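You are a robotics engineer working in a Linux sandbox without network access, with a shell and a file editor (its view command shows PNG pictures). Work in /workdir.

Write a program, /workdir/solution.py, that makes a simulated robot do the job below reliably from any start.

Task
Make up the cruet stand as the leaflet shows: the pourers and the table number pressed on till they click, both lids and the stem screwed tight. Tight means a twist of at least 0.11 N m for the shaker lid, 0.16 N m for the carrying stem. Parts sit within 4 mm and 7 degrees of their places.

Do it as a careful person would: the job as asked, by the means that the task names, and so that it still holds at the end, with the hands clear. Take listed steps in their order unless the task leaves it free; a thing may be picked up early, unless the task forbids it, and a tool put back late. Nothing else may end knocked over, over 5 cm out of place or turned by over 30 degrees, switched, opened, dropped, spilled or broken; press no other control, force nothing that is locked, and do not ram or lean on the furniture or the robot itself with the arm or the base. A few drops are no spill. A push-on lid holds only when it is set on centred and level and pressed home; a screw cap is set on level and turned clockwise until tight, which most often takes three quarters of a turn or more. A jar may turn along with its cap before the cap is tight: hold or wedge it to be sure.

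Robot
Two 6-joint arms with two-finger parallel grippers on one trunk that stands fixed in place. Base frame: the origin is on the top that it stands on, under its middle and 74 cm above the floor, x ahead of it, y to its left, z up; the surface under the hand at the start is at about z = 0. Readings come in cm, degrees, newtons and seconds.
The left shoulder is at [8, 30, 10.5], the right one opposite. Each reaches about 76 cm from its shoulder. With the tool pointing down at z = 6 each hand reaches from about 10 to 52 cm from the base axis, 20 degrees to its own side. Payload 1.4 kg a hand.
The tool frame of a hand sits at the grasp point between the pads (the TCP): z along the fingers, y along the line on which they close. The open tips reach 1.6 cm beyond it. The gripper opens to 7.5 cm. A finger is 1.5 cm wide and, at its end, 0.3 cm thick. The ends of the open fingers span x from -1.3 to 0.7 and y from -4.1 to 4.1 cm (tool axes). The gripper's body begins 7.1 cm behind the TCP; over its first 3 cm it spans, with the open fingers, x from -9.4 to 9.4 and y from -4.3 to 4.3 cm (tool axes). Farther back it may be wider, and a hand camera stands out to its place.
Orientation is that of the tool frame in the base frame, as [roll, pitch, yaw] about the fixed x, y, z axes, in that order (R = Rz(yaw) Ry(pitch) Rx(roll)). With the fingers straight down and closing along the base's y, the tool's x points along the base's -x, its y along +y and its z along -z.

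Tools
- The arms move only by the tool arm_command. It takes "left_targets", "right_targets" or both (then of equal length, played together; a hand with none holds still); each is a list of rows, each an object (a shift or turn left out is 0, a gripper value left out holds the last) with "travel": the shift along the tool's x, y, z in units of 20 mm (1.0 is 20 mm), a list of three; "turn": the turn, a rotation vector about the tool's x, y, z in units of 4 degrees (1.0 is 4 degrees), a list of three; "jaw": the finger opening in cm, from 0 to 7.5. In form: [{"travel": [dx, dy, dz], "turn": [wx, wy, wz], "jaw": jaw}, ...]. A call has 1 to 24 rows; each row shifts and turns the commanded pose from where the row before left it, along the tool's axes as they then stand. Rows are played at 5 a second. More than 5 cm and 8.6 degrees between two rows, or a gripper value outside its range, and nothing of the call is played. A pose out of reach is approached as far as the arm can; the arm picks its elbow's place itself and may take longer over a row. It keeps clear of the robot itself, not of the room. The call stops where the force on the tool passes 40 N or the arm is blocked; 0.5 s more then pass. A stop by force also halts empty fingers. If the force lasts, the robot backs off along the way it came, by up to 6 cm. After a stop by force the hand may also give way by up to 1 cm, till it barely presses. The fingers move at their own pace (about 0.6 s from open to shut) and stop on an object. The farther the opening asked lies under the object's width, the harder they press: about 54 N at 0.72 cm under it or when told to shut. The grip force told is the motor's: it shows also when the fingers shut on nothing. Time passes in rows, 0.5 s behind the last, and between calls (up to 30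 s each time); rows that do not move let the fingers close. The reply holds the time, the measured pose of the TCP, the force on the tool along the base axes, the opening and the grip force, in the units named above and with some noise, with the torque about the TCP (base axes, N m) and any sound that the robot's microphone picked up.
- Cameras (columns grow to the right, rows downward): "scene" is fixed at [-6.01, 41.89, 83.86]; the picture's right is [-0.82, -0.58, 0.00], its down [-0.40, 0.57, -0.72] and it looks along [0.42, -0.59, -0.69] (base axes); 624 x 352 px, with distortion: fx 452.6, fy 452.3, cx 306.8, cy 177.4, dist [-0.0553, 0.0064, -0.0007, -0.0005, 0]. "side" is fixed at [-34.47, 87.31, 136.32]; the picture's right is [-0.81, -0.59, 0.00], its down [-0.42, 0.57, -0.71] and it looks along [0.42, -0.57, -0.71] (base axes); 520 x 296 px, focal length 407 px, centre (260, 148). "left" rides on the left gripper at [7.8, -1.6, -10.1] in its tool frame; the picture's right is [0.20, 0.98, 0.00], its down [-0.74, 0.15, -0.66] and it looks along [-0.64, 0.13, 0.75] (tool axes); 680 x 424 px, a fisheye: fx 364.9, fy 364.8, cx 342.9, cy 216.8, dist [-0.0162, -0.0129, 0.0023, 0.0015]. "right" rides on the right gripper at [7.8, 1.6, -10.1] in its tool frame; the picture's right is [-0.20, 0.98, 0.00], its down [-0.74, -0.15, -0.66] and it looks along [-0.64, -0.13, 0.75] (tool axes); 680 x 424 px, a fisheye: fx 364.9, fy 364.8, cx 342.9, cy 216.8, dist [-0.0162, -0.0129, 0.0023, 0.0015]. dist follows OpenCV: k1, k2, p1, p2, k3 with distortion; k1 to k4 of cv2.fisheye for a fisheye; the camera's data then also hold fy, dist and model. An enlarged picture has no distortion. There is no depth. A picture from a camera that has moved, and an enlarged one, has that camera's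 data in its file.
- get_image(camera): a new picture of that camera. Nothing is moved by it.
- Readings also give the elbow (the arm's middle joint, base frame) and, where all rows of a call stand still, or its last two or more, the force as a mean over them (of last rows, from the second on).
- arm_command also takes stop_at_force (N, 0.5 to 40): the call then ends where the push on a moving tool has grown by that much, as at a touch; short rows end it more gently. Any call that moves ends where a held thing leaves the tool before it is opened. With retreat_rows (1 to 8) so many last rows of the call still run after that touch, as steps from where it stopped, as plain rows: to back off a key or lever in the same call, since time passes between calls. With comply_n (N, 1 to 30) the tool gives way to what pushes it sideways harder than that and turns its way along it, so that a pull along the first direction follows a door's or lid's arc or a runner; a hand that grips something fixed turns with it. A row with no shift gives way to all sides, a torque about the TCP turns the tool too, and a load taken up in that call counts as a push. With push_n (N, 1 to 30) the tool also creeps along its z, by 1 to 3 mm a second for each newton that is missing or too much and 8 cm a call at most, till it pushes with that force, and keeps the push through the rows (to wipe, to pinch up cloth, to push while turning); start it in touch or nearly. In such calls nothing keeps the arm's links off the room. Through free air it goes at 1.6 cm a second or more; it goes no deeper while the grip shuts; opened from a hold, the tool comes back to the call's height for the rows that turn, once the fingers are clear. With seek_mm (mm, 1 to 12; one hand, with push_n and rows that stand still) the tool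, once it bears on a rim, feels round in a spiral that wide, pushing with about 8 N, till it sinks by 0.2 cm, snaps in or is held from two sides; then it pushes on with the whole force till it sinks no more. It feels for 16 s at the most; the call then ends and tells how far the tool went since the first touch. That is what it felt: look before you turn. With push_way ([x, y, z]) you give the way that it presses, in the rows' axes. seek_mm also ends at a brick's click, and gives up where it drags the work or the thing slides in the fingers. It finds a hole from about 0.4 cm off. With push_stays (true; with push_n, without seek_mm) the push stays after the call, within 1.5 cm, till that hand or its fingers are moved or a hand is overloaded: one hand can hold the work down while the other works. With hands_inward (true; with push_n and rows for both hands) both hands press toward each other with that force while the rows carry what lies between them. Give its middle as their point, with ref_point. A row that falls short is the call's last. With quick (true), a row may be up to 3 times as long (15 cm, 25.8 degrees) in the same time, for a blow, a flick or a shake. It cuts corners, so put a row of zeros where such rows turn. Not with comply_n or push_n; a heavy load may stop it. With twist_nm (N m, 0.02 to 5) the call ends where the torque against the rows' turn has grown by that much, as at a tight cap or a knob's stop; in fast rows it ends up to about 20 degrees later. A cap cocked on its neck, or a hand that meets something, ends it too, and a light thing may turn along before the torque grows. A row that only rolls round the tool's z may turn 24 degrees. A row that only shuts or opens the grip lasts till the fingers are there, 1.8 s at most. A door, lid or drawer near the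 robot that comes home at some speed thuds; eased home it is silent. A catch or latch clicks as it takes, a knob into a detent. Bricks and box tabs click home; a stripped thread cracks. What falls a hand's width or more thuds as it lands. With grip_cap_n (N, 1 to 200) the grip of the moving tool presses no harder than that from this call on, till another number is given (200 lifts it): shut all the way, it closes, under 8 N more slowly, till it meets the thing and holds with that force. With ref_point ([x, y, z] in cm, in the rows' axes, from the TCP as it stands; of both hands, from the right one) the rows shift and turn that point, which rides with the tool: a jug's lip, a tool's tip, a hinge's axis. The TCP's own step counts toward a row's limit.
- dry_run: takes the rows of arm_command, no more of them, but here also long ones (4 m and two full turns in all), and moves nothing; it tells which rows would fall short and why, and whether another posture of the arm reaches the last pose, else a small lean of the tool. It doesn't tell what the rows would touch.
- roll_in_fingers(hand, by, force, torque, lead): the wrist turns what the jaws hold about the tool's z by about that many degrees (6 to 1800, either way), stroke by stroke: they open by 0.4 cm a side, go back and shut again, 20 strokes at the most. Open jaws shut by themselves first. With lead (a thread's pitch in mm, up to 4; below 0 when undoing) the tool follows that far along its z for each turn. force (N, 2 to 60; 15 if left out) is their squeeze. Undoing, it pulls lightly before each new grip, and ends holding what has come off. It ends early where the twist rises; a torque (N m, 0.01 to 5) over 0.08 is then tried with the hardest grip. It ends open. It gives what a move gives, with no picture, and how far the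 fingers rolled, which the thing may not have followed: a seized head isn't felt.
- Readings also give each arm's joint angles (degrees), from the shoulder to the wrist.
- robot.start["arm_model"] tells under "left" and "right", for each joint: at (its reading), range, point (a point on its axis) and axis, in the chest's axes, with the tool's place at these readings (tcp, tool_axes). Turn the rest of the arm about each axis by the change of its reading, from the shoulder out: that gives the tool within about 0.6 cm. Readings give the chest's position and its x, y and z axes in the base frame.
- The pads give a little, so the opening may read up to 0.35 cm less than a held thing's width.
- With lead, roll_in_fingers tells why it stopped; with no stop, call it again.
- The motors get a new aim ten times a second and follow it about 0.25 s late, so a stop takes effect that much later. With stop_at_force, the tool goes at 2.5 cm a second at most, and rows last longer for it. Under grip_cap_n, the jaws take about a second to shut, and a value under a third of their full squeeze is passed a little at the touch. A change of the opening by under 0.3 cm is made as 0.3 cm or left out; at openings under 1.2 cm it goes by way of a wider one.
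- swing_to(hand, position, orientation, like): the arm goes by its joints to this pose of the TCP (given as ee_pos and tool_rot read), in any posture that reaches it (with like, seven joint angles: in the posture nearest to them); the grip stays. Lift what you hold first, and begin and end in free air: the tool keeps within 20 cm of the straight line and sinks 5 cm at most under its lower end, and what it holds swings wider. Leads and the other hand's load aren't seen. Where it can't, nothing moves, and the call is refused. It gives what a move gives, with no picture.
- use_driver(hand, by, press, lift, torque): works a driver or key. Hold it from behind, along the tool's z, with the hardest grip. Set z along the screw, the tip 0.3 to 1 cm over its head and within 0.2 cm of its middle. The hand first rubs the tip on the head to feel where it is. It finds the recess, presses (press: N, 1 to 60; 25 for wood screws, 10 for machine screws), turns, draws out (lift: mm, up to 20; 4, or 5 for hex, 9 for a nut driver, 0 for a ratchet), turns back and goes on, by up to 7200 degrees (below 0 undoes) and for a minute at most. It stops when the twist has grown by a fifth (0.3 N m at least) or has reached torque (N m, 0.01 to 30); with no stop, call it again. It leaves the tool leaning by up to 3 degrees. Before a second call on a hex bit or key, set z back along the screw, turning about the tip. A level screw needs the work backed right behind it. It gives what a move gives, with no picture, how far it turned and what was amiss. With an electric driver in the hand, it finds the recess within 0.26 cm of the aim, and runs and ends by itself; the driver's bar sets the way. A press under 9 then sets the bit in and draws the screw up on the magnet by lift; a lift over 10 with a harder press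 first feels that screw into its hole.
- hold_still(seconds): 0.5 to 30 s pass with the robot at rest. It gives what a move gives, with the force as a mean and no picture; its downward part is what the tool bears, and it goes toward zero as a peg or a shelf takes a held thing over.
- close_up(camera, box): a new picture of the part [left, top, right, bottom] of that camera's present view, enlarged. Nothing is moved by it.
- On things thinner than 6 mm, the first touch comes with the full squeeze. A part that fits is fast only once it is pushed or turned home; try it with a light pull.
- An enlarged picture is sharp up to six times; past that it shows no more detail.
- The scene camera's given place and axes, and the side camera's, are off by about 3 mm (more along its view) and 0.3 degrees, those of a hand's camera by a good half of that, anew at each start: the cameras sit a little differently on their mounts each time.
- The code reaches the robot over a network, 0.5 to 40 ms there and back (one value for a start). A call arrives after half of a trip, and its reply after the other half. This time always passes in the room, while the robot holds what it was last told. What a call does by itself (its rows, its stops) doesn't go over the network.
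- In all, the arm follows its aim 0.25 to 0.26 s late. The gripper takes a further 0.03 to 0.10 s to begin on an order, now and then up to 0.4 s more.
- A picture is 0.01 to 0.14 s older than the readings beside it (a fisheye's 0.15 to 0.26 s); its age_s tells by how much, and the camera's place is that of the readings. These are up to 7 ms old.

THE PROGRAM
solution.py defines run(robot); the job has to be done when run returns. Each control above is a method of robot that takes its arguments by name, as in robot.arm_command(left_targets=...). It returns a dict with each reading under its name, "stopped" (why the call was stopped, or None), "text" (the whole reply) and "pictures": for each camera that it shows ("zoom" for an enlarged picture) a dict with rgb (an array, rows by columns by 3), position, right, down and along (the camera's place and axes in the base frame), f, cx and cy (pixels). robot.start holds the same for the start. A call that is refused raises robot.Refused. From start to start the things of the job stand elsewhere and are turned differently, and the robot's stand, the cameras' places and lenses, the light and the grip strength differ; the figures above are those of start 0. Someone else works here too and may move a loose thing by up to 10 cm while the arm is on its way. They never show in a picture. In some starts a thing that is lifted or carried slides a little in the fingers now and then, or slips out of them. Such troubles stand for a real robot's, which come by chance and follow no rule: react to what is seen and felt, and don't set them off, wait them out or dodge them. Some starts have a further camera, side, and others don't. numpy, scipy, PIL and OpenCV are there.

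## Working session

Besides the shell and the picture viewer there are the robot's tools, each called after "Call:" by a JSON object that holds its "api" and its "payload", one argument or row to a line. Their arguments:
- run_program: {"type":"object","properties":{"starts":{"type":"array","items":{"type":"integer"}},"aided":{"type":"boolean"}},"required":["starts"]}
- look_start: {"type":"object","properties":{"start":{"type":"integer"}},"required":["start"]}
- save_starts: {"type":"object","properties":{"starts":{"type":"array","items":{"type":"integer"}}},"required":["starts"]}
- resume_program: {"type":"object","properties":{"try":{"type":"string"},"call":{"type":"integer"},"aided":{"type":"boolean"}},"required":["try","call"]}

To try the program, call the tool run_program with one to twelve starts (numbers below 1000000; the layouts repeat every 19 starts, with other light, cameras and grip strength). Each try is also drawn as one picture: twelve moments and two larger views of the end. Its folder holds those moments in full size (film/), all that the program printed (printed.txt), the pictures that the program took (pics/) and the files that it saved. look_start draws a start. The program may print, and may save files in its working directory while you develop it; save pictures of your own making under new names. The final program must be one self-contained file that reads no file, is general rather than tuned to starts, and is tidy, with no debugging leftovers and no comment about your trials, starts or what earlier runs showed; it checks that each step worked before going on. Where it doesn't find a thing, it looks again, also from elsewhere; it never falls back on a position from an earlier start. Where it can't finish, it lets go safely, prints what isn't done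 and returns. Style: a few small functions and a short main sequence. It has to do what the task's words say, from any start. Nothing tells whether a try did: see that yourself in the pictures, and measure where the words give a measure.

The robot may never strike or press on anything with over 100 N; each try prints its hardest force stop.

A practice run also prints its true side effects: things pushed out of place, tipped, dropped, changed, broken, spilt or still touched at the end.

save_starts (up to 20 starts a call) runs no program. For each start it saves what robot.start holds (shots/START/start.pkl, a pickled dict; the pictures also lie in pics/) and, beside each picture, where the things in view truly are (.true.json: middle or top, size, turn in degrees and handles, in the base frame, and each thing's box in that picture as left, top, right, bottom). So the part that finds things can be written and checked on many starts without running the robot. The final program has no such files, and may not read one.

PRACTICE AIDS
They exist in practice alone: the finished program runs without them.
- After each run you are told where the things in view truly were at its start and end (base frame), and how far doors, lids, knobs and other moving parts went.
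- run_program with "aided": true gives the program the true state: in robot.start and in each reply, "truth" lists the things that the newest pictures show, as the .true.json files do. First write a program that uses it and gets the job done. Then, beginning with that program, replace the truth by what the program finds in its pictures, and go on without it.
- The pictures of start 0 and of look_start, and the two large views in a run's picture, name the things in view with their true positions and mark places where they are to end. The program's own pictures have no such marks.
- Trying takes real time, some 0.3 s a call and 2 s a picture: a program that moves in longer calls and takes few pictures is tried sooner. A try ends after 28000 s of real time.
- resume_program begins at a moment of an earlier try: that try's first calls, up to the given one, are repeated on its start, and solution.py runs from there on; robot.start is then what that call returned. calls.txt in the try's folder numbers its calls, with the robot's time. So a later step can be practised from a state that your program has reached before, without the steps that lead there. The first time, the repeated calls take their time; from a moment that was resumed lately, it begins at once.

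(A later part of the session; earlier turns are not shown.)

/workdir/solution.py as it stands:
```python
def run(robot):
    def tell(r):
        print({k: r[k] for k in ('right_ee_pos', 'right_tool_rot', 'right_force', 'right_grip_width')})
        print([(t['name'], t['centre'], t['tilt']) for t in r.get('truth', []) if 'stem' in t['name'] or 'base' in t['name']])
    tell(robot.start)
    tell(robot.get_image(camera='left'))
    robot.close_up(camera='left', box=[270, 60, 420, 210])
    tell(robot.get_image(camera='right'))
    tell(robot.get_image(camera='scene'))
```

Call:
{"api": "resume_program", "payload": {
  "try": "032_start212",
  "call": 123,
  "aided": true
}}

```text
start 212: the program crashed; ended at 274 s after 1 calls; force stops 0; side effects: cs stem is still touched; picture: runs/034_start212/film.png
truly, at the start (base frame, cm): cruet stand base middle [38.0, -2.5, 1.3], turned -90.0 degrees; small oil cruet middle [46.2, 31.2, 5.7], turned -92.0 degrees; small vinegar cruet middle [50.3, 7.5, 5.3], turned 96.0 degrees; glazed salt shaker middle [39.9, -22.1, 3.4], turned 176.0 degrees; glazed pepper shaker middle [35.7, -32.8, 3.4], turned -89.0 degrees; toothpick holder middle [27.0, 26.4, 3.7], turned -92.0 degrees; cruet pourer middle [36.2, 31.6, 3.3], turned -92.0 degrees; cruet pourer middle [50.1, 1.2, 1.3], turned -167.0 degrees; shaker lid middle [26.6, -24.9, 1.4], turned -89.0 degrees; shaker lid middle [26.7, -32.9, 1.4], turned -89.0 degrees; carrying stem middle [45.3, -37.7, 7.6], turned -89.0 degrees; table number middle [47.0, -21.4, 1.3], turned -23.0 degrees; cruet tray middle [37.0, 26.5, 0.9], turned -92.0 degrees; cruet tray middle [36.2, -31.8, 1.1], turned -89.0 degrees; leaflet middle [65.3, -3.3, 13.3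], turned -91.0 degrees; spray arm tray middle [30.0, 40.5, -24.4], turned -90.0 degrees
truly, at the end (base frame, cm): cruet stand base middle [38.0, -2.5, 1.3], turned -90.0 degrees; small oil cruet middle [46.2, 31.2, 5.7], turned -92.0 degrees; small vinegar cruet middle [50.3, 7.5, 5.3], turned 96.0 degrees; glazed salt shaker middle [39.9, -22.1, 3.4], turned 176.0 degrees; glazed pepper shaker middle [35.7, -32.8, 3.4], turned -89.0 degrees; toothpick holder middle [27.0, 26.4, 3.7], turned -92.0 degrees; cruet pourer middle [36.2, 31.6, 3.3], turned -92.0 degrees; cruet pourer middle [18.6, 10.2, 1.2], turned 120.0 degrees; shaker lid middle [26.6, -24.9, 1.4], turned -89.0 degrees; shaker lid middle [26.7, -32.9, 1.4], turned -89.0 degrees; carrying stem middle [41.4, -3.6, 8.6], turned -28.0 degrees; table number middle [47.0, -21.4, 1.3], turned -23.0 degrees; cruet tray middle [37.0, 26.5, 0.9], turned -92.0 degrees; leaflet middle [65.3, -3.3, 13.3], turned -91.0 degrees; cruet tray middle [36.2, -31.8, 1.1], turned -89.0 degrees
{'right_ee_pos': [41.33, -2.19, 13.9], 'right_tool_rot': [-175.5, 41.6, -91.2], 'right_force': [-1.4, -1.4, 2.7], 'right_grip_width': 2.68}
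[('cruet stand base', [38.0, -2.5, 1.3], 0), ('carrying stem', [41.4, -3.6, 8.6], 5)]
Traceback (most recent call last):
  File "solution.py", line 6, in run
    tell(robot.get_image(camera='left'))
    ~~~~^^^^^^^^^^^^^^^^^^^^^^^^^^^^^^^^
  File "solution.py", line 3, in tell
    print({k: r[k] for k in ('right_ee_pos', 'right_tool_rot', 'right_force', 'right_grip_width')})
              ~^^^
KeyError: 'right_ee_pos'
```

Call:
{"api": "resume_program", "payload": {
  "try": "032_start212",
  "call": 98,
  "aided": true
}}

```text
start 212: the program crashed; ended at 231 s after 1 calls; force stops 0; side effects: cs stem is still touched; picture: runs/035_start212/film.png
truly, at the start (base frame, cm): cruet stand base middle [38.0, -2.5, 1.3], turned -90.0 degrees; small oil cruet middle [46.2, 31.2, 5.7], turned -92.0 degrees; small vinegar cruet middle [50.3, 7.5, 5.3], turned 96.0 degrees; glazed salt shaker middle [39.9, -22.1, 3.4], turned 176.0 degrees; glazed pepper shaker middle [35.7, -32.8, 3.4], turned -89.0 degrees; toothpick holder middle [27.0, 26.4, 3.7], turned -92.0 degrees; cruet pourer middle [36.2, 31.6, 3.3], turned -92.0 degrees; cruet pourer middle [50.1, 1.2, 1.3], turned -167.0 degrees; shaker lid middle [26.6, -24.9, 1.4], turned -89.0 degrees; shaker lid middle [26.7, -32.9, 1.4], turned -89.0 degrees; carrying stem middle [45.3, -37.7, 7.6], turned -89.0 degrees; table number middle [47.0, -21.4, 1.3], turned -23.0 degrees; cruet tray middle [37.0, 26.5, 0.9], turned -92.0 degrees; cruet tray middle [36.2, -31.8, 1.1], turned -89.0 degrees; leaflet middle [65.3, -3.3, 13.3], turned -91.0 degrees; spray arm tray middle [30.0, 40.5, -24.4], turned -90.0 degrees
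truly, at the end (base frame, cm): cruet stand base middle [38.0, -2.5, 1.3], turned -90.0 degrees; small oil cruet middle [46.2, 31.2, 5.7], turned -92.0 degrees; small vinegar cruet middle [50.3, 7.5, 5.3], turned 96.0 degrees; glazed salt shaker middle [39.9, -22.1, 3.4], turned 176.0 degrees; glazed pepper shaker middle [35.7, -32.8, 3.4], turned -89.0 degrees; toothpick holder middle [27.0, 26.4, 3.7], turned -92.0 degrees; cruet pourer middle [36.2, 31.6, 3.3], turned -92.0 degrees; cruet pourer middle [18.6, 10.2, 1.2], turned 120.0 degrees; shaker lid middle [26.6, -24.9, 1.4], turned -89.0 degrees; shaker lid middle [26.7, -32.9, 1.4], turned -89.0 degrees; carrying stem middle [41.1, -2.8, 9.8], turned -29.0 degrees; table number middle [47.0, -21.4, 1.3], turned -23.0 degrees; cruet tray middle [37.0, 26.5, 0.9], turned -92.0 degrees; leaflet middle [65.3, -3.3, 13.3], turned -91.0 degrees; cruet tray middle [36.2, -31.8, 1.1], turned -89.0 degrees
{'right_ee_pos': [41.1, -1.87, 15.13], 'right_tool_rot': [-174.9, 42.6, -90.7], 'right_force': [0.4, -0.2, 3.1], 'right_grip_width': 2.68}
[('cruet stand base', [38.0, -2.5, 1.3], 0), ('carrying stem', [41.1, -2.8, 9.8], 1)]
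Traceback (most recent call last):
  File "solution.py", line 6, in run
    tell(robot.get_image(camera='left'))
    ~~~~^^^^^^^^^^^^^^^^^^^^^^^^^^^^^^^^
  File "solution.py", line 3, in tell
    print({k: r[k] for k in ('right_ee_pos', 'right_tool_rot', 'right_force', 'right_grip_width')})
              ~^^^
KeyError: 'right_ee_pos'
```

```bash
cd /workdir && cp dev/final_v12.py solution.py && md5sum solution.py && ls && ls src dev
```

```text
ddb8082d0b04840fe4ed8ce89262aa6b  solution.py
__pycache__
build.sh
dev
final.py
mont.py
pics
runs
shots
solution.py
src
start0
tmp
dev:
e1.py
e2.py
e3.py
e4.py
ed.py
err.pkl
exp_common.py
exp_yaw.py
final_v11.py
final_v12.py
final_v8.py
fit.py
geo.py
geofit.py
kin0.py
lib.py
mesh.py
mock.py
shapefit.py
shapes0.py
src_v1
src_v10
src_v11
src_v12
src_v2
src_v3
src_v4
src_v5
src_v6
src_v7
src_v8
src_v9
t.py
t2.py
tr.py

src:
dbg.py
m1_geo.py
m2_shapes.py
m3_see.py
m4_world.py
m5_plan.py
m6_find.py
m7_hands.py
m8_task.py
x1.py
x2.py
x3.py
x4.py
x5.py
x_resume.py
```

```bash
cd /workdir && cat src/m7_hands.py
```

```text
# ---------------------------------------------------------------- picking and placing

COLLAR_GRIPPED = 2.22  # Jaws that read wider on a standing pourer have caught the socket under it too.


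def nearest(part, T, local, like):
    """Of the tool poses that hold a part at pose T, however it is turned about its axis, the one most like another."""
    tools = T @ spin(Z, [0, 180] if part.shape.turns else np.arange(360)) @ local
    return tools[np.sum(tools[:, :3, :3] * like[:3, :3], (1, 2)).argmax()]


def grasp_on(part, plan, like):
    return nearest(part, part.T, grasps(part, plan.lean)[0, 0], like)


def seated(part, seat, slack=1):
    off = inv(seat_pose(seat)) @ part.T
    return length(off[:3, 3]) < .4 * slack and tilt(off) < 6 * slack


def pictures(room, arm, at):
    """A point as seen by the working hand, the other hand and the fixed camera."""
    views = (arm.camera, None), (room.other(arm).camera, at), (room.scene, at)
    return [(camera, picture) for camera, point in views if (picture := room.snap(camera, point))]


def watch(room, thing, shots):
    """Correct the belief by pictures. Gives how much of a thing each of them shows."""
    looks = [room.look(camera, picture=picture) for camera, picture in shots]
    return [look[thing] for look in looks if thing in look] or [0]


def unsettle(room, thing, doubt):
    """Allow for a thing having slid on the table or in the fingers, and for the arm being off."""
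    if thing.parent in room.things:
        thing.loosen(0, (.03, .03, 0))
        unsettle(room, thing.parent, doubt)
    elif thing.parent in room.arms:
        thing.loosen(doubt * np.array([.7, 7, 3 * bool(thing.shape.turns)]), doubt * np.array([.6, .05, .6]),
                     thing.parent.T)
        thing.parent.drift(0, 1.3 * doubt)
    elif lying(thing.T):
        thing.loosen((doubt, doubt, 4 * doubt), (doubt, doubt, .1 * doubt))
    else:
        thing.loosen((0, 0, 4 * doubt * bool(thing.shape.turns)), (doubt, doubt, 0))


def confirm(room, arm, thing, at=None):
    """Make sure that a thing is still about where it was, or as it was in the fingers.
    That it has moved is believed only where this explains the pictures clearly better."""
    shots = pictures(room, arm, middle(thing.shape, thing.T) if at is None else at)
    before, trials = room.belief.state(), []
    for doubt, order in (.2, shots), (1, shots), (1, shots[::-1]):
        room.belief.restore(before)
        unsettle(room, thing, doubt)
        shares = watch(room, thing, order)
        trials.append((np.mean(shares) - .07 * doubt, max(shares), room.belief.state()))
        DBG.log('  confirm', thing.name, doubt, np.round(shares, 2), DBG.err(thing))  # dbg
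        if min(shares) > .3 and np.mean(shares) > .38:
            break
    _, best, after = max(trials, key=score)
    room.belief.restore(after if best > .22 else before)
    if best <= .22 and thing is not arm.held:
        raise Missing(thing)


def close_on(room, plan, part, like):
    """Bring the open hand round a part, looking on the way, and shut it."""
    arm = plan.arm
    travel(room, arm, coming(grasp_on(part, plan, like), [5])[0])
    room.look(arm.camera)
    for _ in range(3):
        tool = grasp_on(part, plan, like)
        arm.settle(coming(tool, [3])[0], way_in(tool))
        if room.look(arm.camera).get(part, 1) < .2:
            confirm(room, arm, part)
        miss = change(arm.T, coming(grasp_on(part, plan, like), [3])[0])
        DBG.log('  hover', part.name, DBG.err(part), 'miss', miss, 'sd', np.sqrt(np.diag(part.doubt(arm))))  # dbg
        if length(miss[3:]) < .25:
            break
    shut(arm, part, grasp_on(part, plan, like))


def shut(arm, part, tool):
    arm.line(tool)
    arm.grip(0)
    DBG.log('  gripped', part.name, arm.jaw, arm.reply[arm.name + '_grasp_force'], DBG.err(part))  # dbg
    if not -.6 < arm.jaw - part.shape.grip.width < .1:
        let_go(arm, part)
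        raise Missing(part)


def lift(room, arm, part):
    for thing in room.things:
        if thing.parent is part and thing.name == 'socket':
            thing.attach(room.table)
    part.attach(arm)
    arm.held = part
    part.loosen(2, .15)
    part.constrain(arm, lambda T: np.r_[apply(T, part.shape.grip.height * Z)[1], T[1, 2]], (.04, .015))
    arm.drift(3)
    arm.line(shift(z=3.5) @ arm.T)
    room.look(arm.camera)


def inspect(room, part):
    """Go near a part that has toppled or gone astray, and see just how it lies."""
    cost, tools, *_ = holds(room, room.things, part, Seat(room.table, part.T))
    k = np.unravel_index(cost.argmin(), cost.shape)
    if cost[k] < np.inf:
        room.arms[k[0]].grip(7.5)
        travel(room, room.arms[k[0]], coming(tools[k], [5])[0], short=4)
    find_again(room, part)
    confirm(room, room.arms[k[0]], part)


def fetch(room, plan, part):
    """Take hold of a part, and lift it unless it already is where it is to be fastened."""
    arm, planned = plan.arm, part.T
    there = plan.seat.press and seated(part, plan.seat, 2.5)
    like = plan.place if there else plan.pick
    DBG.log('PLAN', part.name, '%.1f' % plan.cost, plan.arm.name, plan.lean, plan.sweep, plan.seat.on.name, *plan.seat.local[:3, 2:].T)  # dbg
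    arm.grip(opening(part))
    travel(room, arm, coming(like, [5])[0], short=6)
    confirm(room, arm, part)
    if length(part.T[:3, 3] - planned[:3, 3]) > 1.5:
        raise Trouble(f'the {part.name} has moved')
    close_on(room, plan, part, like)
    if there:
        return
    if part.shape is POURER and not lying(part.T) and arm.jaw > COLLAR_GRIPPED:
        arm.grip(opening(part))
        shut(arm, part, shift(z=.25) @ arm.T)
    lift(room, arm, part)


def call_helper(room, plan, tool, point):
    """Have the other hand watch a point, out of the way of a tool that works there."""
    helper = room.other(plan.arm)
    busy = [shift(z=1) @ tool, *turned(tool, shift(*point), np.linspace(0, plan.sweep, 4))]
    with suppress(Trouble):
        travel(room, helper, viewpoint(room, helper, point, busy), may_ask=False)
    DBG.log('  helper', helper.name, helper.q, apply(inv(helper.camera.T), point), helper.shy)  # dbg
    room.look(helper.camera)


def align(room, plan, part):
    """Hold a part just over its seat, watched by the other hand."""
    arm, seat = plan.arm, plan.seat

    def aim(height):
        return nearest(part, seat_pose(seat, seat.depth + height), inv(part.local), plan.place)

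    travel(room, arm, aim(2.5), short=5)
    if seat.on is room.table:
        return travel(room, arm, aim(1))
    mouth = seat_pose(seat, seat.depth)
    call_helper(room, plan, aim(0), mouth[:3, 3] + Z)
    confirm(room, arm, seat.on, mouth[:3, 3])
    travel(room, arm, aim(2.5))
    confirm(room, arm, part, mouth[:3, 3] + 2 * Z)
    for _ in range(4):
        arm.settle(aim(.7), -Z)
        shares = watch(room, part, pictures(room, arm, mouth[:3, 3] + Z))
        if max(shares) < .3 or min(shares) < .12:
            confirm(room, arm, part, mouth[:3, 3] + Z)
        off = inv(seat_pose(seat, seat.depth)) @ part.T
        DBG.log('  align', part.name, DBG.err(part), '|', DBG.err(seat.on), 'off', off[:3, 3], 'tilt %.1f' % tilt(off), 'sd', np.sqrt(np.diag(part.doubt(seat.on))))  # dbg
        if length(off[:2, 3]) < .08 and tilt(off) < 1.5 and length(change(arm.T, aim(.7))[:3]) < 2.5:
            break


def turned(tool, axis, angle):
    """A tool's pose after a clockwise turn about the plumb line through a pose."""
    return shift(*axis[:3, 3]) @ spin(Z, -angle) @ shift(*-axis[:3, 3]) @ tool


def lower(arm, part, seat):
    """Lower a part till it bears. Gives how high over its seat it has come to rest."""
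    arm.line(shift(z=seat_pose(seat)[2, 3] - part.T[2, 3]) @ arm.T, pace=.3, press=0)
    arm.line(arm.T, pivot=part.T, press=4)
    DBG.log('  down', part.name, '%.2f' % (part.T[2, 3] - seat_pose(seat)[2, 3]), DBG.err(part), arm.reply[arm.name + '_force'])  # dbg
    return part.T[2, 3] - seat_pose(seat)[2, 3]


def set_down(arm, part, seat):
    """Put a part into its seat. While it catches on the rim, try again a little to the side, in a widening spiral."""
    arm.heard, over = '', arm.T
    for k in itertools.count(1):
        height = lower(arm, part, seat)
        if not seat.depth or -.45 < height < seat.depth / 2 + .27:
            break
        arm.line(arm.T, press=0)
        arm.line(shift(z=1.5 + max(seat.depth - height, 0)) @ arm.T)
        if k > 5 or not 0 < height < seat.depth + .5:
            arm.drift(0, .5)
            part.loosen(0, (0, 0, max(height - seat.depth, 0)))
            raise Trouble(f'the {part.name} did not go into its place')
        arm.settle(shift(*apply(spin(Z, 137 * k), .1 * k ** .5 * X)) @ over, -Z)
    arm.held = None
    part.attach(seat.on)
    part.loosen((1.5, 1.5, 0), .15)
    if seat.press:
        part.constrain(seat.on, lambda T: np.r_[T[:2, 3] - seat.local[:2, 3], T[:2, 2]], (.08, .08, .03, .03))


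def let_go(arm, part):
    arm.line(arm.T, press=0)
    arm.grip(opening(part))
    arm.line(coming(arm.T, [5])[0], pace=1)


# ---------------------------------------------------------------- fastening

def click(plan, part):
    """Press a part on, harder and harder, till it is heard to click."""
    arm = plan.arm
    for force in range(8, 37, 4):
        if 'snap' not in arm.heard:
            arm.line(arm.T, pivot=part.T, press=force)
            DBG.show('pushed %d' % force, arm, part, plan.seat.on)  # dbg
    if 'snap' not in arm.heard:
        raise Trouble(f'the {part.name} did not click')


def stroke(plan, part, angle):
    """Turn a part under a light press. Tells whether the twist stopped the hand."""
    arm = plan.arm
    arm.line(arm.T, pivot=part.T, press=10)
    stopped = arm.line(turned(arm.T, part.T, angle), turn=max(abs(angle) / 18, 1), pivot=part.T, press=10, twist_nm=.3)
    DBG.show('turned %s' % stopped, arm, part, plan.seat.on)  # dbg
    return 'torque' in (stopped or '')


def wedged_stroke(plan, part):
    """Turn a lid while its shaker is jammed against the floor and the side of its ring. Gives the mean twist.
    The push to the side eases off when the hand goes along with it, for then the shaker is tipping."""
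    arm, seat, twists = plan.arm, plan.seat, []
    start, centre = arm.T, middle(part.shape, part.T)
    inwards = unit((seat.on.parent.T[:3, 3] - centre) * [1, 1, 0])
    for angle in 0, *[plan.sweep / 4] * 4:
        tipped = (apply(arm.T @ inv(start), centre) - centre) @ inwards
        way = np.interp(tipped, [.2, .7], [.27, 0]) * inwards - Z
        arm.line(turned(arm.T, part.T, angle), pivot=part.T, press=seat.press, way=way)
        twists.append(arm.reply[arm.name + '_moment'][2])
        DBG.show('  wedge step %.2f' % tipped, arm, part, seat.on)  # dbg
    DBG.show('wedged %s' % twists, arm, part, seat.on)  # dbg
    return np.mean(twists[1:])


def regrip(room, plan, part):
    """Open the fingers, turn them back round a part and shut them again."""
    arm = plan.arm
    arm.line(arm.T, press=0)
    arm.grip(part.shape.grip.width + 1.2)
    back = heading((grasp_on(part, plan, plan.place) @ inv(arm.T))[:3, 0])
    arm.line(turned(arm.T, part.T, -back), turn=7.5, pivot=part.T)
    part.loosen(0, (0, 0, .05))
    if part.shape is LID:
        part.parent.loosen(0, (.08, .08, 0))
    room.look(arm.camera)
    shut(arm, part, grasp_on(part, plan, plan.place))


def screw(room, plan, part):
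    """Turn a part clockwise, stroke by stroke, till it has met the seat's twist again and again."""
    met = 0
    for gone in range(0, plan.seat.thread + 720, plan.sweep):
        if part.shape is not LID:
            met = (met + .5) * stroke(plan, part, 30 if met else plan.sweep)
        elif gone + plan.sweep > plan.seat.thread - 40:
            met += min(plan.sweep, 45) / 75 * (wedged_stroke(plan, part) > plan.seat.twist)
        else:
            stroke(plan, part, plan.sweep)
        if met >= 1:
            return
        regrip(room, plan, part)
    raise Trouble(f'the {part.name} did not get tight')


# ---------------------------------------------------------------- aiming the spouts

COLLAR = lathe('black', [(0, 1.3), (1.15, 1.3), *[(1.25, z) for z in np.linspace(1.4, 2.41, 6)], (1.15, 2.51),
                         (0, 2.51)], sides=48)
SPOUT = lathe('steel', [(.295, z) for z in np.linspace(.1, 1.58, 9)] + [(0, 1.58)], shift(z=4.11) @ spin(Y, 26.4), 24)
HEADINGS = np.arange(-180, 180)


def spout_scores(room, T, camera, picture):
    """How well a picture shows a pourer with its spout turned from pose T by each of the headings.
    Its collar tells just where it stands."""
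    _, placed, others, balls = room.stage(camera, picture)
    T, depth = inv(room.view(camera, picture)) @ T, picture.render(placed + others, balls)[0]
    slopes = np.gradient(cv2.GaussianBlur(np.sqrt(picture.rgb + 12), (0, 0), 1.2), axis=(1, 0))

    def sharpness(mesh, U, offsets):
        points, uv, normals, _, weights = picture.outline(mesh, U)
        shown = picture.inside(uv, 8) & (depth[picture.pixel(uv)] > length(apply(U, points)) - 1.5)
        a, b = [cv2.remap(slope, np.float32(uv + offsets[:, None]), None, cv2.INTER_LINEAR) for slope in slopes]
        across, along = a * normals[:, :1] + b * normals[:, 1:], a * normals[:, 1:] - b * normals[:, :1]
        return np.tanh((length(across) - length(along)) / 1.2) @ (shown * weights) / weights.sum()

    best = np.zeros((1, 2))
    for reach in .35 * picture.focal[0] / length(T[:3, 3]), 1:
        offsets = best + np.array(list(itertools.product(np.linspace(-reach, reach, 41), repeat=2)))
        found = sharpness(COLLAR, T, offsets)
        best = offsets[[found.argmax()]]
    scores = np.concatenate([sharpness(SPOUT, T @ spin(Z, turn), best) for turn in HEADINGS])
    return max(found.max(), 0) * gaussian_filter1d(scores, 1.5, mode='wrap')


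def as_in_leaflet(part, stand):
    """A pourer's pose where it is now, but upright and with its spout pointing from the yellow ring to the red one."""
    upright = unit(stand.T[:3, 2] + Z)
    way = unit(np.cross(stand.T[:3, 0], upright))
    return frame(np.c_[way, np.cross(upright, way), upright], apply(part.T, 2 * Z) - 2 * upright)


def spout_angle(room, plan, part):
    """How far a pourer must be turned clockwise. While that is unclear, the hand looks from elsewhere too."""
    scores = np.zeros(len(HEADINGS))
    for turn in 0, plan.sweep, plan.sweep / 2:
        travel(room, plan.arm, coming(turned(plan.place, part.T, turn), [5])[0])
        top = apply(part.T, 3.5 * Z)
        shots = [(camera, picture) for camera in room.cameras if (picture := room.snap(camera, top, 5))]
        watch(room, part, shots)
        scores += sum(spout_scores(room, as_in_leaflet(part, plan.seat.on.parent), *shot) for shot in shots)
        rival = np.roll(scores, -scores.argmax())[13:-12].max()
        DBG.spout(room, part, shots, (HEADINGS[scores.argmax()], scores.max(), rival))  # dbg
        if scores.max() > rival / .7 + .02:
            break
    if scores.max() < .15:
        raise Trouble(f'the spout of the {part.name} does not show')
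    return HEADINGS[scores.argmax()]


def swivel(room, plan, part, angle):
    """Turn a part clockwise by an angle, in as many strokes as that takes."""
    count = int(abs(angle) / plan.sweep) + 1
    plan = plan._replace(place=turned(plan.place, part.T, max(-angle / count, 0)))
    close_on(room, plan, part, plan.place)
    try:
        for k in range(count):
            if k:
                regrip(room, plan, part)
            stroke(plan, part, angle / count)
    finally:
        if plan.arm.shut:
            let_go(plan.arm, part)
        plan.seat.on.loosen(0, (.12, .12, 0))


def ready_to_turn(room, part, seat):
    """Bring one hand over a part that is on its seat, and the other to watch. Gives the plan for turning it."""
    seat = seat._replace(press=10, twist=1)
    ways = holds(room, room.things, part, seat)
    plan = carry(room, ways, ways, seat)
    if not plan.sweep:
        raise Trouble(f'no way to turn the {part.name}')
    DBG.log('PLAN turn', part.name, '%.1f' % plan.cost, plan.arm.name, plan.lean, plan.sweep)  # dbg
    plan.arm.grip(opening(part))
    travel(room, plan.arm, coming(plan.place, [5])[0])
    room.look(plan.arm.camera)
    call_helper(room, plan, plan.place, apply(part.T, 4 * Z))
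    return plan
```

```bash
cd /workdir && cat src/m8_task.py
```

```text
# ---------------------------------------------------------------- the job

def steps(things):
    """The parts and their seats, in the leaflet's order."""
    stand, stem = things['stand'], things['stem']

    def in_ring(colour):
        return Seat(stand, shift(*RINGS[colour][:2], .9), 1.6)

    yield stem, Seat(stand, shift(*STUD, 1.45), 1.15, press=12, twist=.3, thread=1450)
    yield things['oil cruet'], in_ring('yellow')
    yield things['vinegar cruet'], in_ring('red')
    for pourer, below in ('first pourer', 'oil cruet'), ('second pourer', 'vinegar cruet'):
        yield things[pourer], Seat(things[below], shift(z=9.15), 1.45, press=24)
    yield things['salt shaker'], in_ring('white')
    yield things['pepper shaker'], in_ring('black')
    for lid, below in ('first lid', 'salt shaker'), ('second lid', 'pepper shaker'):
        yield things[lid], Seat(things[below], shift(z=4.95), 1.1, press=27, twist=.11, thread=540)
    yield things['toothpick holder'], in_ring('green')
    yield things['table number'], Seat(stem, shift(z=13.1), 1.2, press=24)


def attempt(room, plan, part):
    """Bring a part that is in the fingers to its seat, fasten it and let go. Tells whether it sits there."""
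    arm, seat = plan.arm, plan.seat
    if arm.held:
        align(room, plan, part)
        set_down(arm, part, seat)
    try:
        if seat.twist:
            screw(room, plan, part)
        elif seat.press:
            click(plan, part)
    finally:
        if arm.jaw < part.shape.grip.width + .5:
            let_go(arm, part)
    if not seat.press:
        part.loosen((1, 1, 0), .15)
        confirm(room, arm, part)
    DBG.show('done', arm, part, seat.on)  # dbg
    return seated(part, seat, 2) if seat.twist else bool(seat.press) or seated(part, seat)


def take_stock(room, part):
    """Look for whatever has gone missing, and for a part that has not shown yet."""
    for thing in sorted(room.things, key=lambda thing: len(thing.chain())):
        if thing.misses > 1 and (thing.shape.grip or thing.shape is STAND) and thing.parent not in room.arms:
            find_again(room, thing)
    if part not in room.things:
        find_again(room, part)
    if part not in room.things:
        raise Trouble('it was not found')


def mount(room, part, seat, later=()):
    """Get a part fast on its seat, trying again after whatever goes wrong. Gives the reason if it can't be done.
    If its turn only comes later, it is at most moved to a handier place."""
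    plan, reason = None, 'it does not stay in its place'
    for arm in room.arms:
        arm.shy, arm.mishaps = 0, []
    for _ in range(3 if later else 9):
        try:
            take_stock(room, part)
            if not (plan and plan.arm.held):
                if tilt(part.T) > 45 or part.parent is room.table and room.arms[0].mishaps:
                    inspect(room, part)
                plan = plan_move(room, part, seat, later)
                if later and (plan.seat.on is not room.table or plan.cost > 70):
                    return None
                fetch(room, plan, part)
            if attempt(room, plan, part) and plan.seat is seat:
                return part.put(seat.on, seat.local, .2, (.02, .02, .03) if seat.press else (.09, .09, .02))
            if later:
                return None
        except (Trouble, room.robot.Refused) as trouble:
            reason = str(trouble)
            for arm in room.arms:
                arm.mishaps.append(arm.T)
            DBG.trouble(room, trouble)  # dbg
    if plan and plan.arm.held:
        put_back(room, plan, part)
    return reason


def put_back(room, plan, part):
    """Lay a part that is still in the fingers down where it was taken from."""
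    for _ in range(3):
        if plan.arm.held:
            with suppress(Trouble, room.robot.Refused):
                attempt(room, plan._replace(place=plan.pick, seat=Seat(room.table, plan.pick @ part.local)), part)


def aim_spout(room, part, seat):
    """Turn a pourer that has clicked till its spout points the right way. Gives the reason if it can't be done."""
    plan, reason = None, 'its spout points the wrong way'
    for _ in range(8):
        try:
            plan = plan or ready_to_turn(room, part, seat)
            angle = spout_angle(room, plan, part)
            if abs(angle) < 2.5:
                return None
            swivel(room, plan, part, angle)
        except (Trouble, room.robot.Refused) as trouble:
            plan, reason = None, str(trouble)
            for arm in room.arms:
                arm.mishaps.append(arm.T)
            DBG.trouble(room, trouble)  # dbg
    return reason


def lay_out(room, things):
    """While the stand is bare, move the parts that lie where they could hardly be taken later."""
    future = {name: copy(thing) for name, thing in things.items()}
    for part, seat in steps(future):
        if tilt(part.T) > 45:
            mount(room, things[part.name], seat, list(future.values()))
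        part.parent, part.local = seat.on, seat.local


def make_up(room):
    """Do the leaflet's steps, and tell of each that can't be done."""
    things = survey(room)
    lay_out(room, things)
    for part, seat in steps(things):
        if any(arm.held for arm in room.arms):
            reason = 'a hand is not free'
        elif things['stand'] not in seat.on.chain():
            reason = f'the {seat.on.name} is not on the stand'
        else:
            reason = mount(room, part, seat) or part.shape is POURER and aim_spout(room, part, seat)
        if reason:
            print(f'Not done: the {part.name} ({reason})')
    DBG.things = things  # dbg


def run(robot):
    robot = DBG.wrap(robot)  # dbg
    room = Room(robot)
    DBG.room = room  # dbg
    try:
        make_up(room)
    except (Trouble, robot.Refused) as trouble:
        print(f'Not done: the whole cruet stand ({trouble})')
    for arm in room.arms:
        with suppress(Trouble, robot.Refused):
            travel(room, arm, arm.home)
    DBG.final(room)  # dbg
```

```bash
cd /workdir && ls runs | tail -20 && ls runs/032_start221 | head && wc -l runs/032_start2*/calls.txt && sed -n 1,6p runs/032_start221/calls.txt | cut -c1-400
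```

```text
031_start193
031_start197
031_start204
031_start206
031_start207
032_start210
032_start211
032_start212
032_start213
032_start214
032_start215
032_start216
032_start217
032_start218
032_start219
032_start220
032_start221
033_start212
034_start212
035_start212
calls.txt
film
film.png
pics
printed.txt
solution.py
   879 runs/032_start210/calls.txt
   923 runs/032_start211/calls.txt
  1305 runs/032_start212/calls.txt
   968 runs/032_start213/calls.txt
   999 runs/032_start214/calls.txt
   957 runs/032_start215/calls.txt
   942 runs/032_start216/calls.txt
   951 runs/032_start217/calls.txt
   942 runs/032_start218/calls.txt
  1029 runs/032_start219/calls.txt
  1016 runs/032_start220/calls.txt
  1206 runs/032_start221/calls.txt
 12117 total
1 0.5 s close_up
2 0.6 s close_up
3 0.6 s close_up
4 3.4 s arm_command
5 6.9 s arm_command
6 36.8 s arm_command
```

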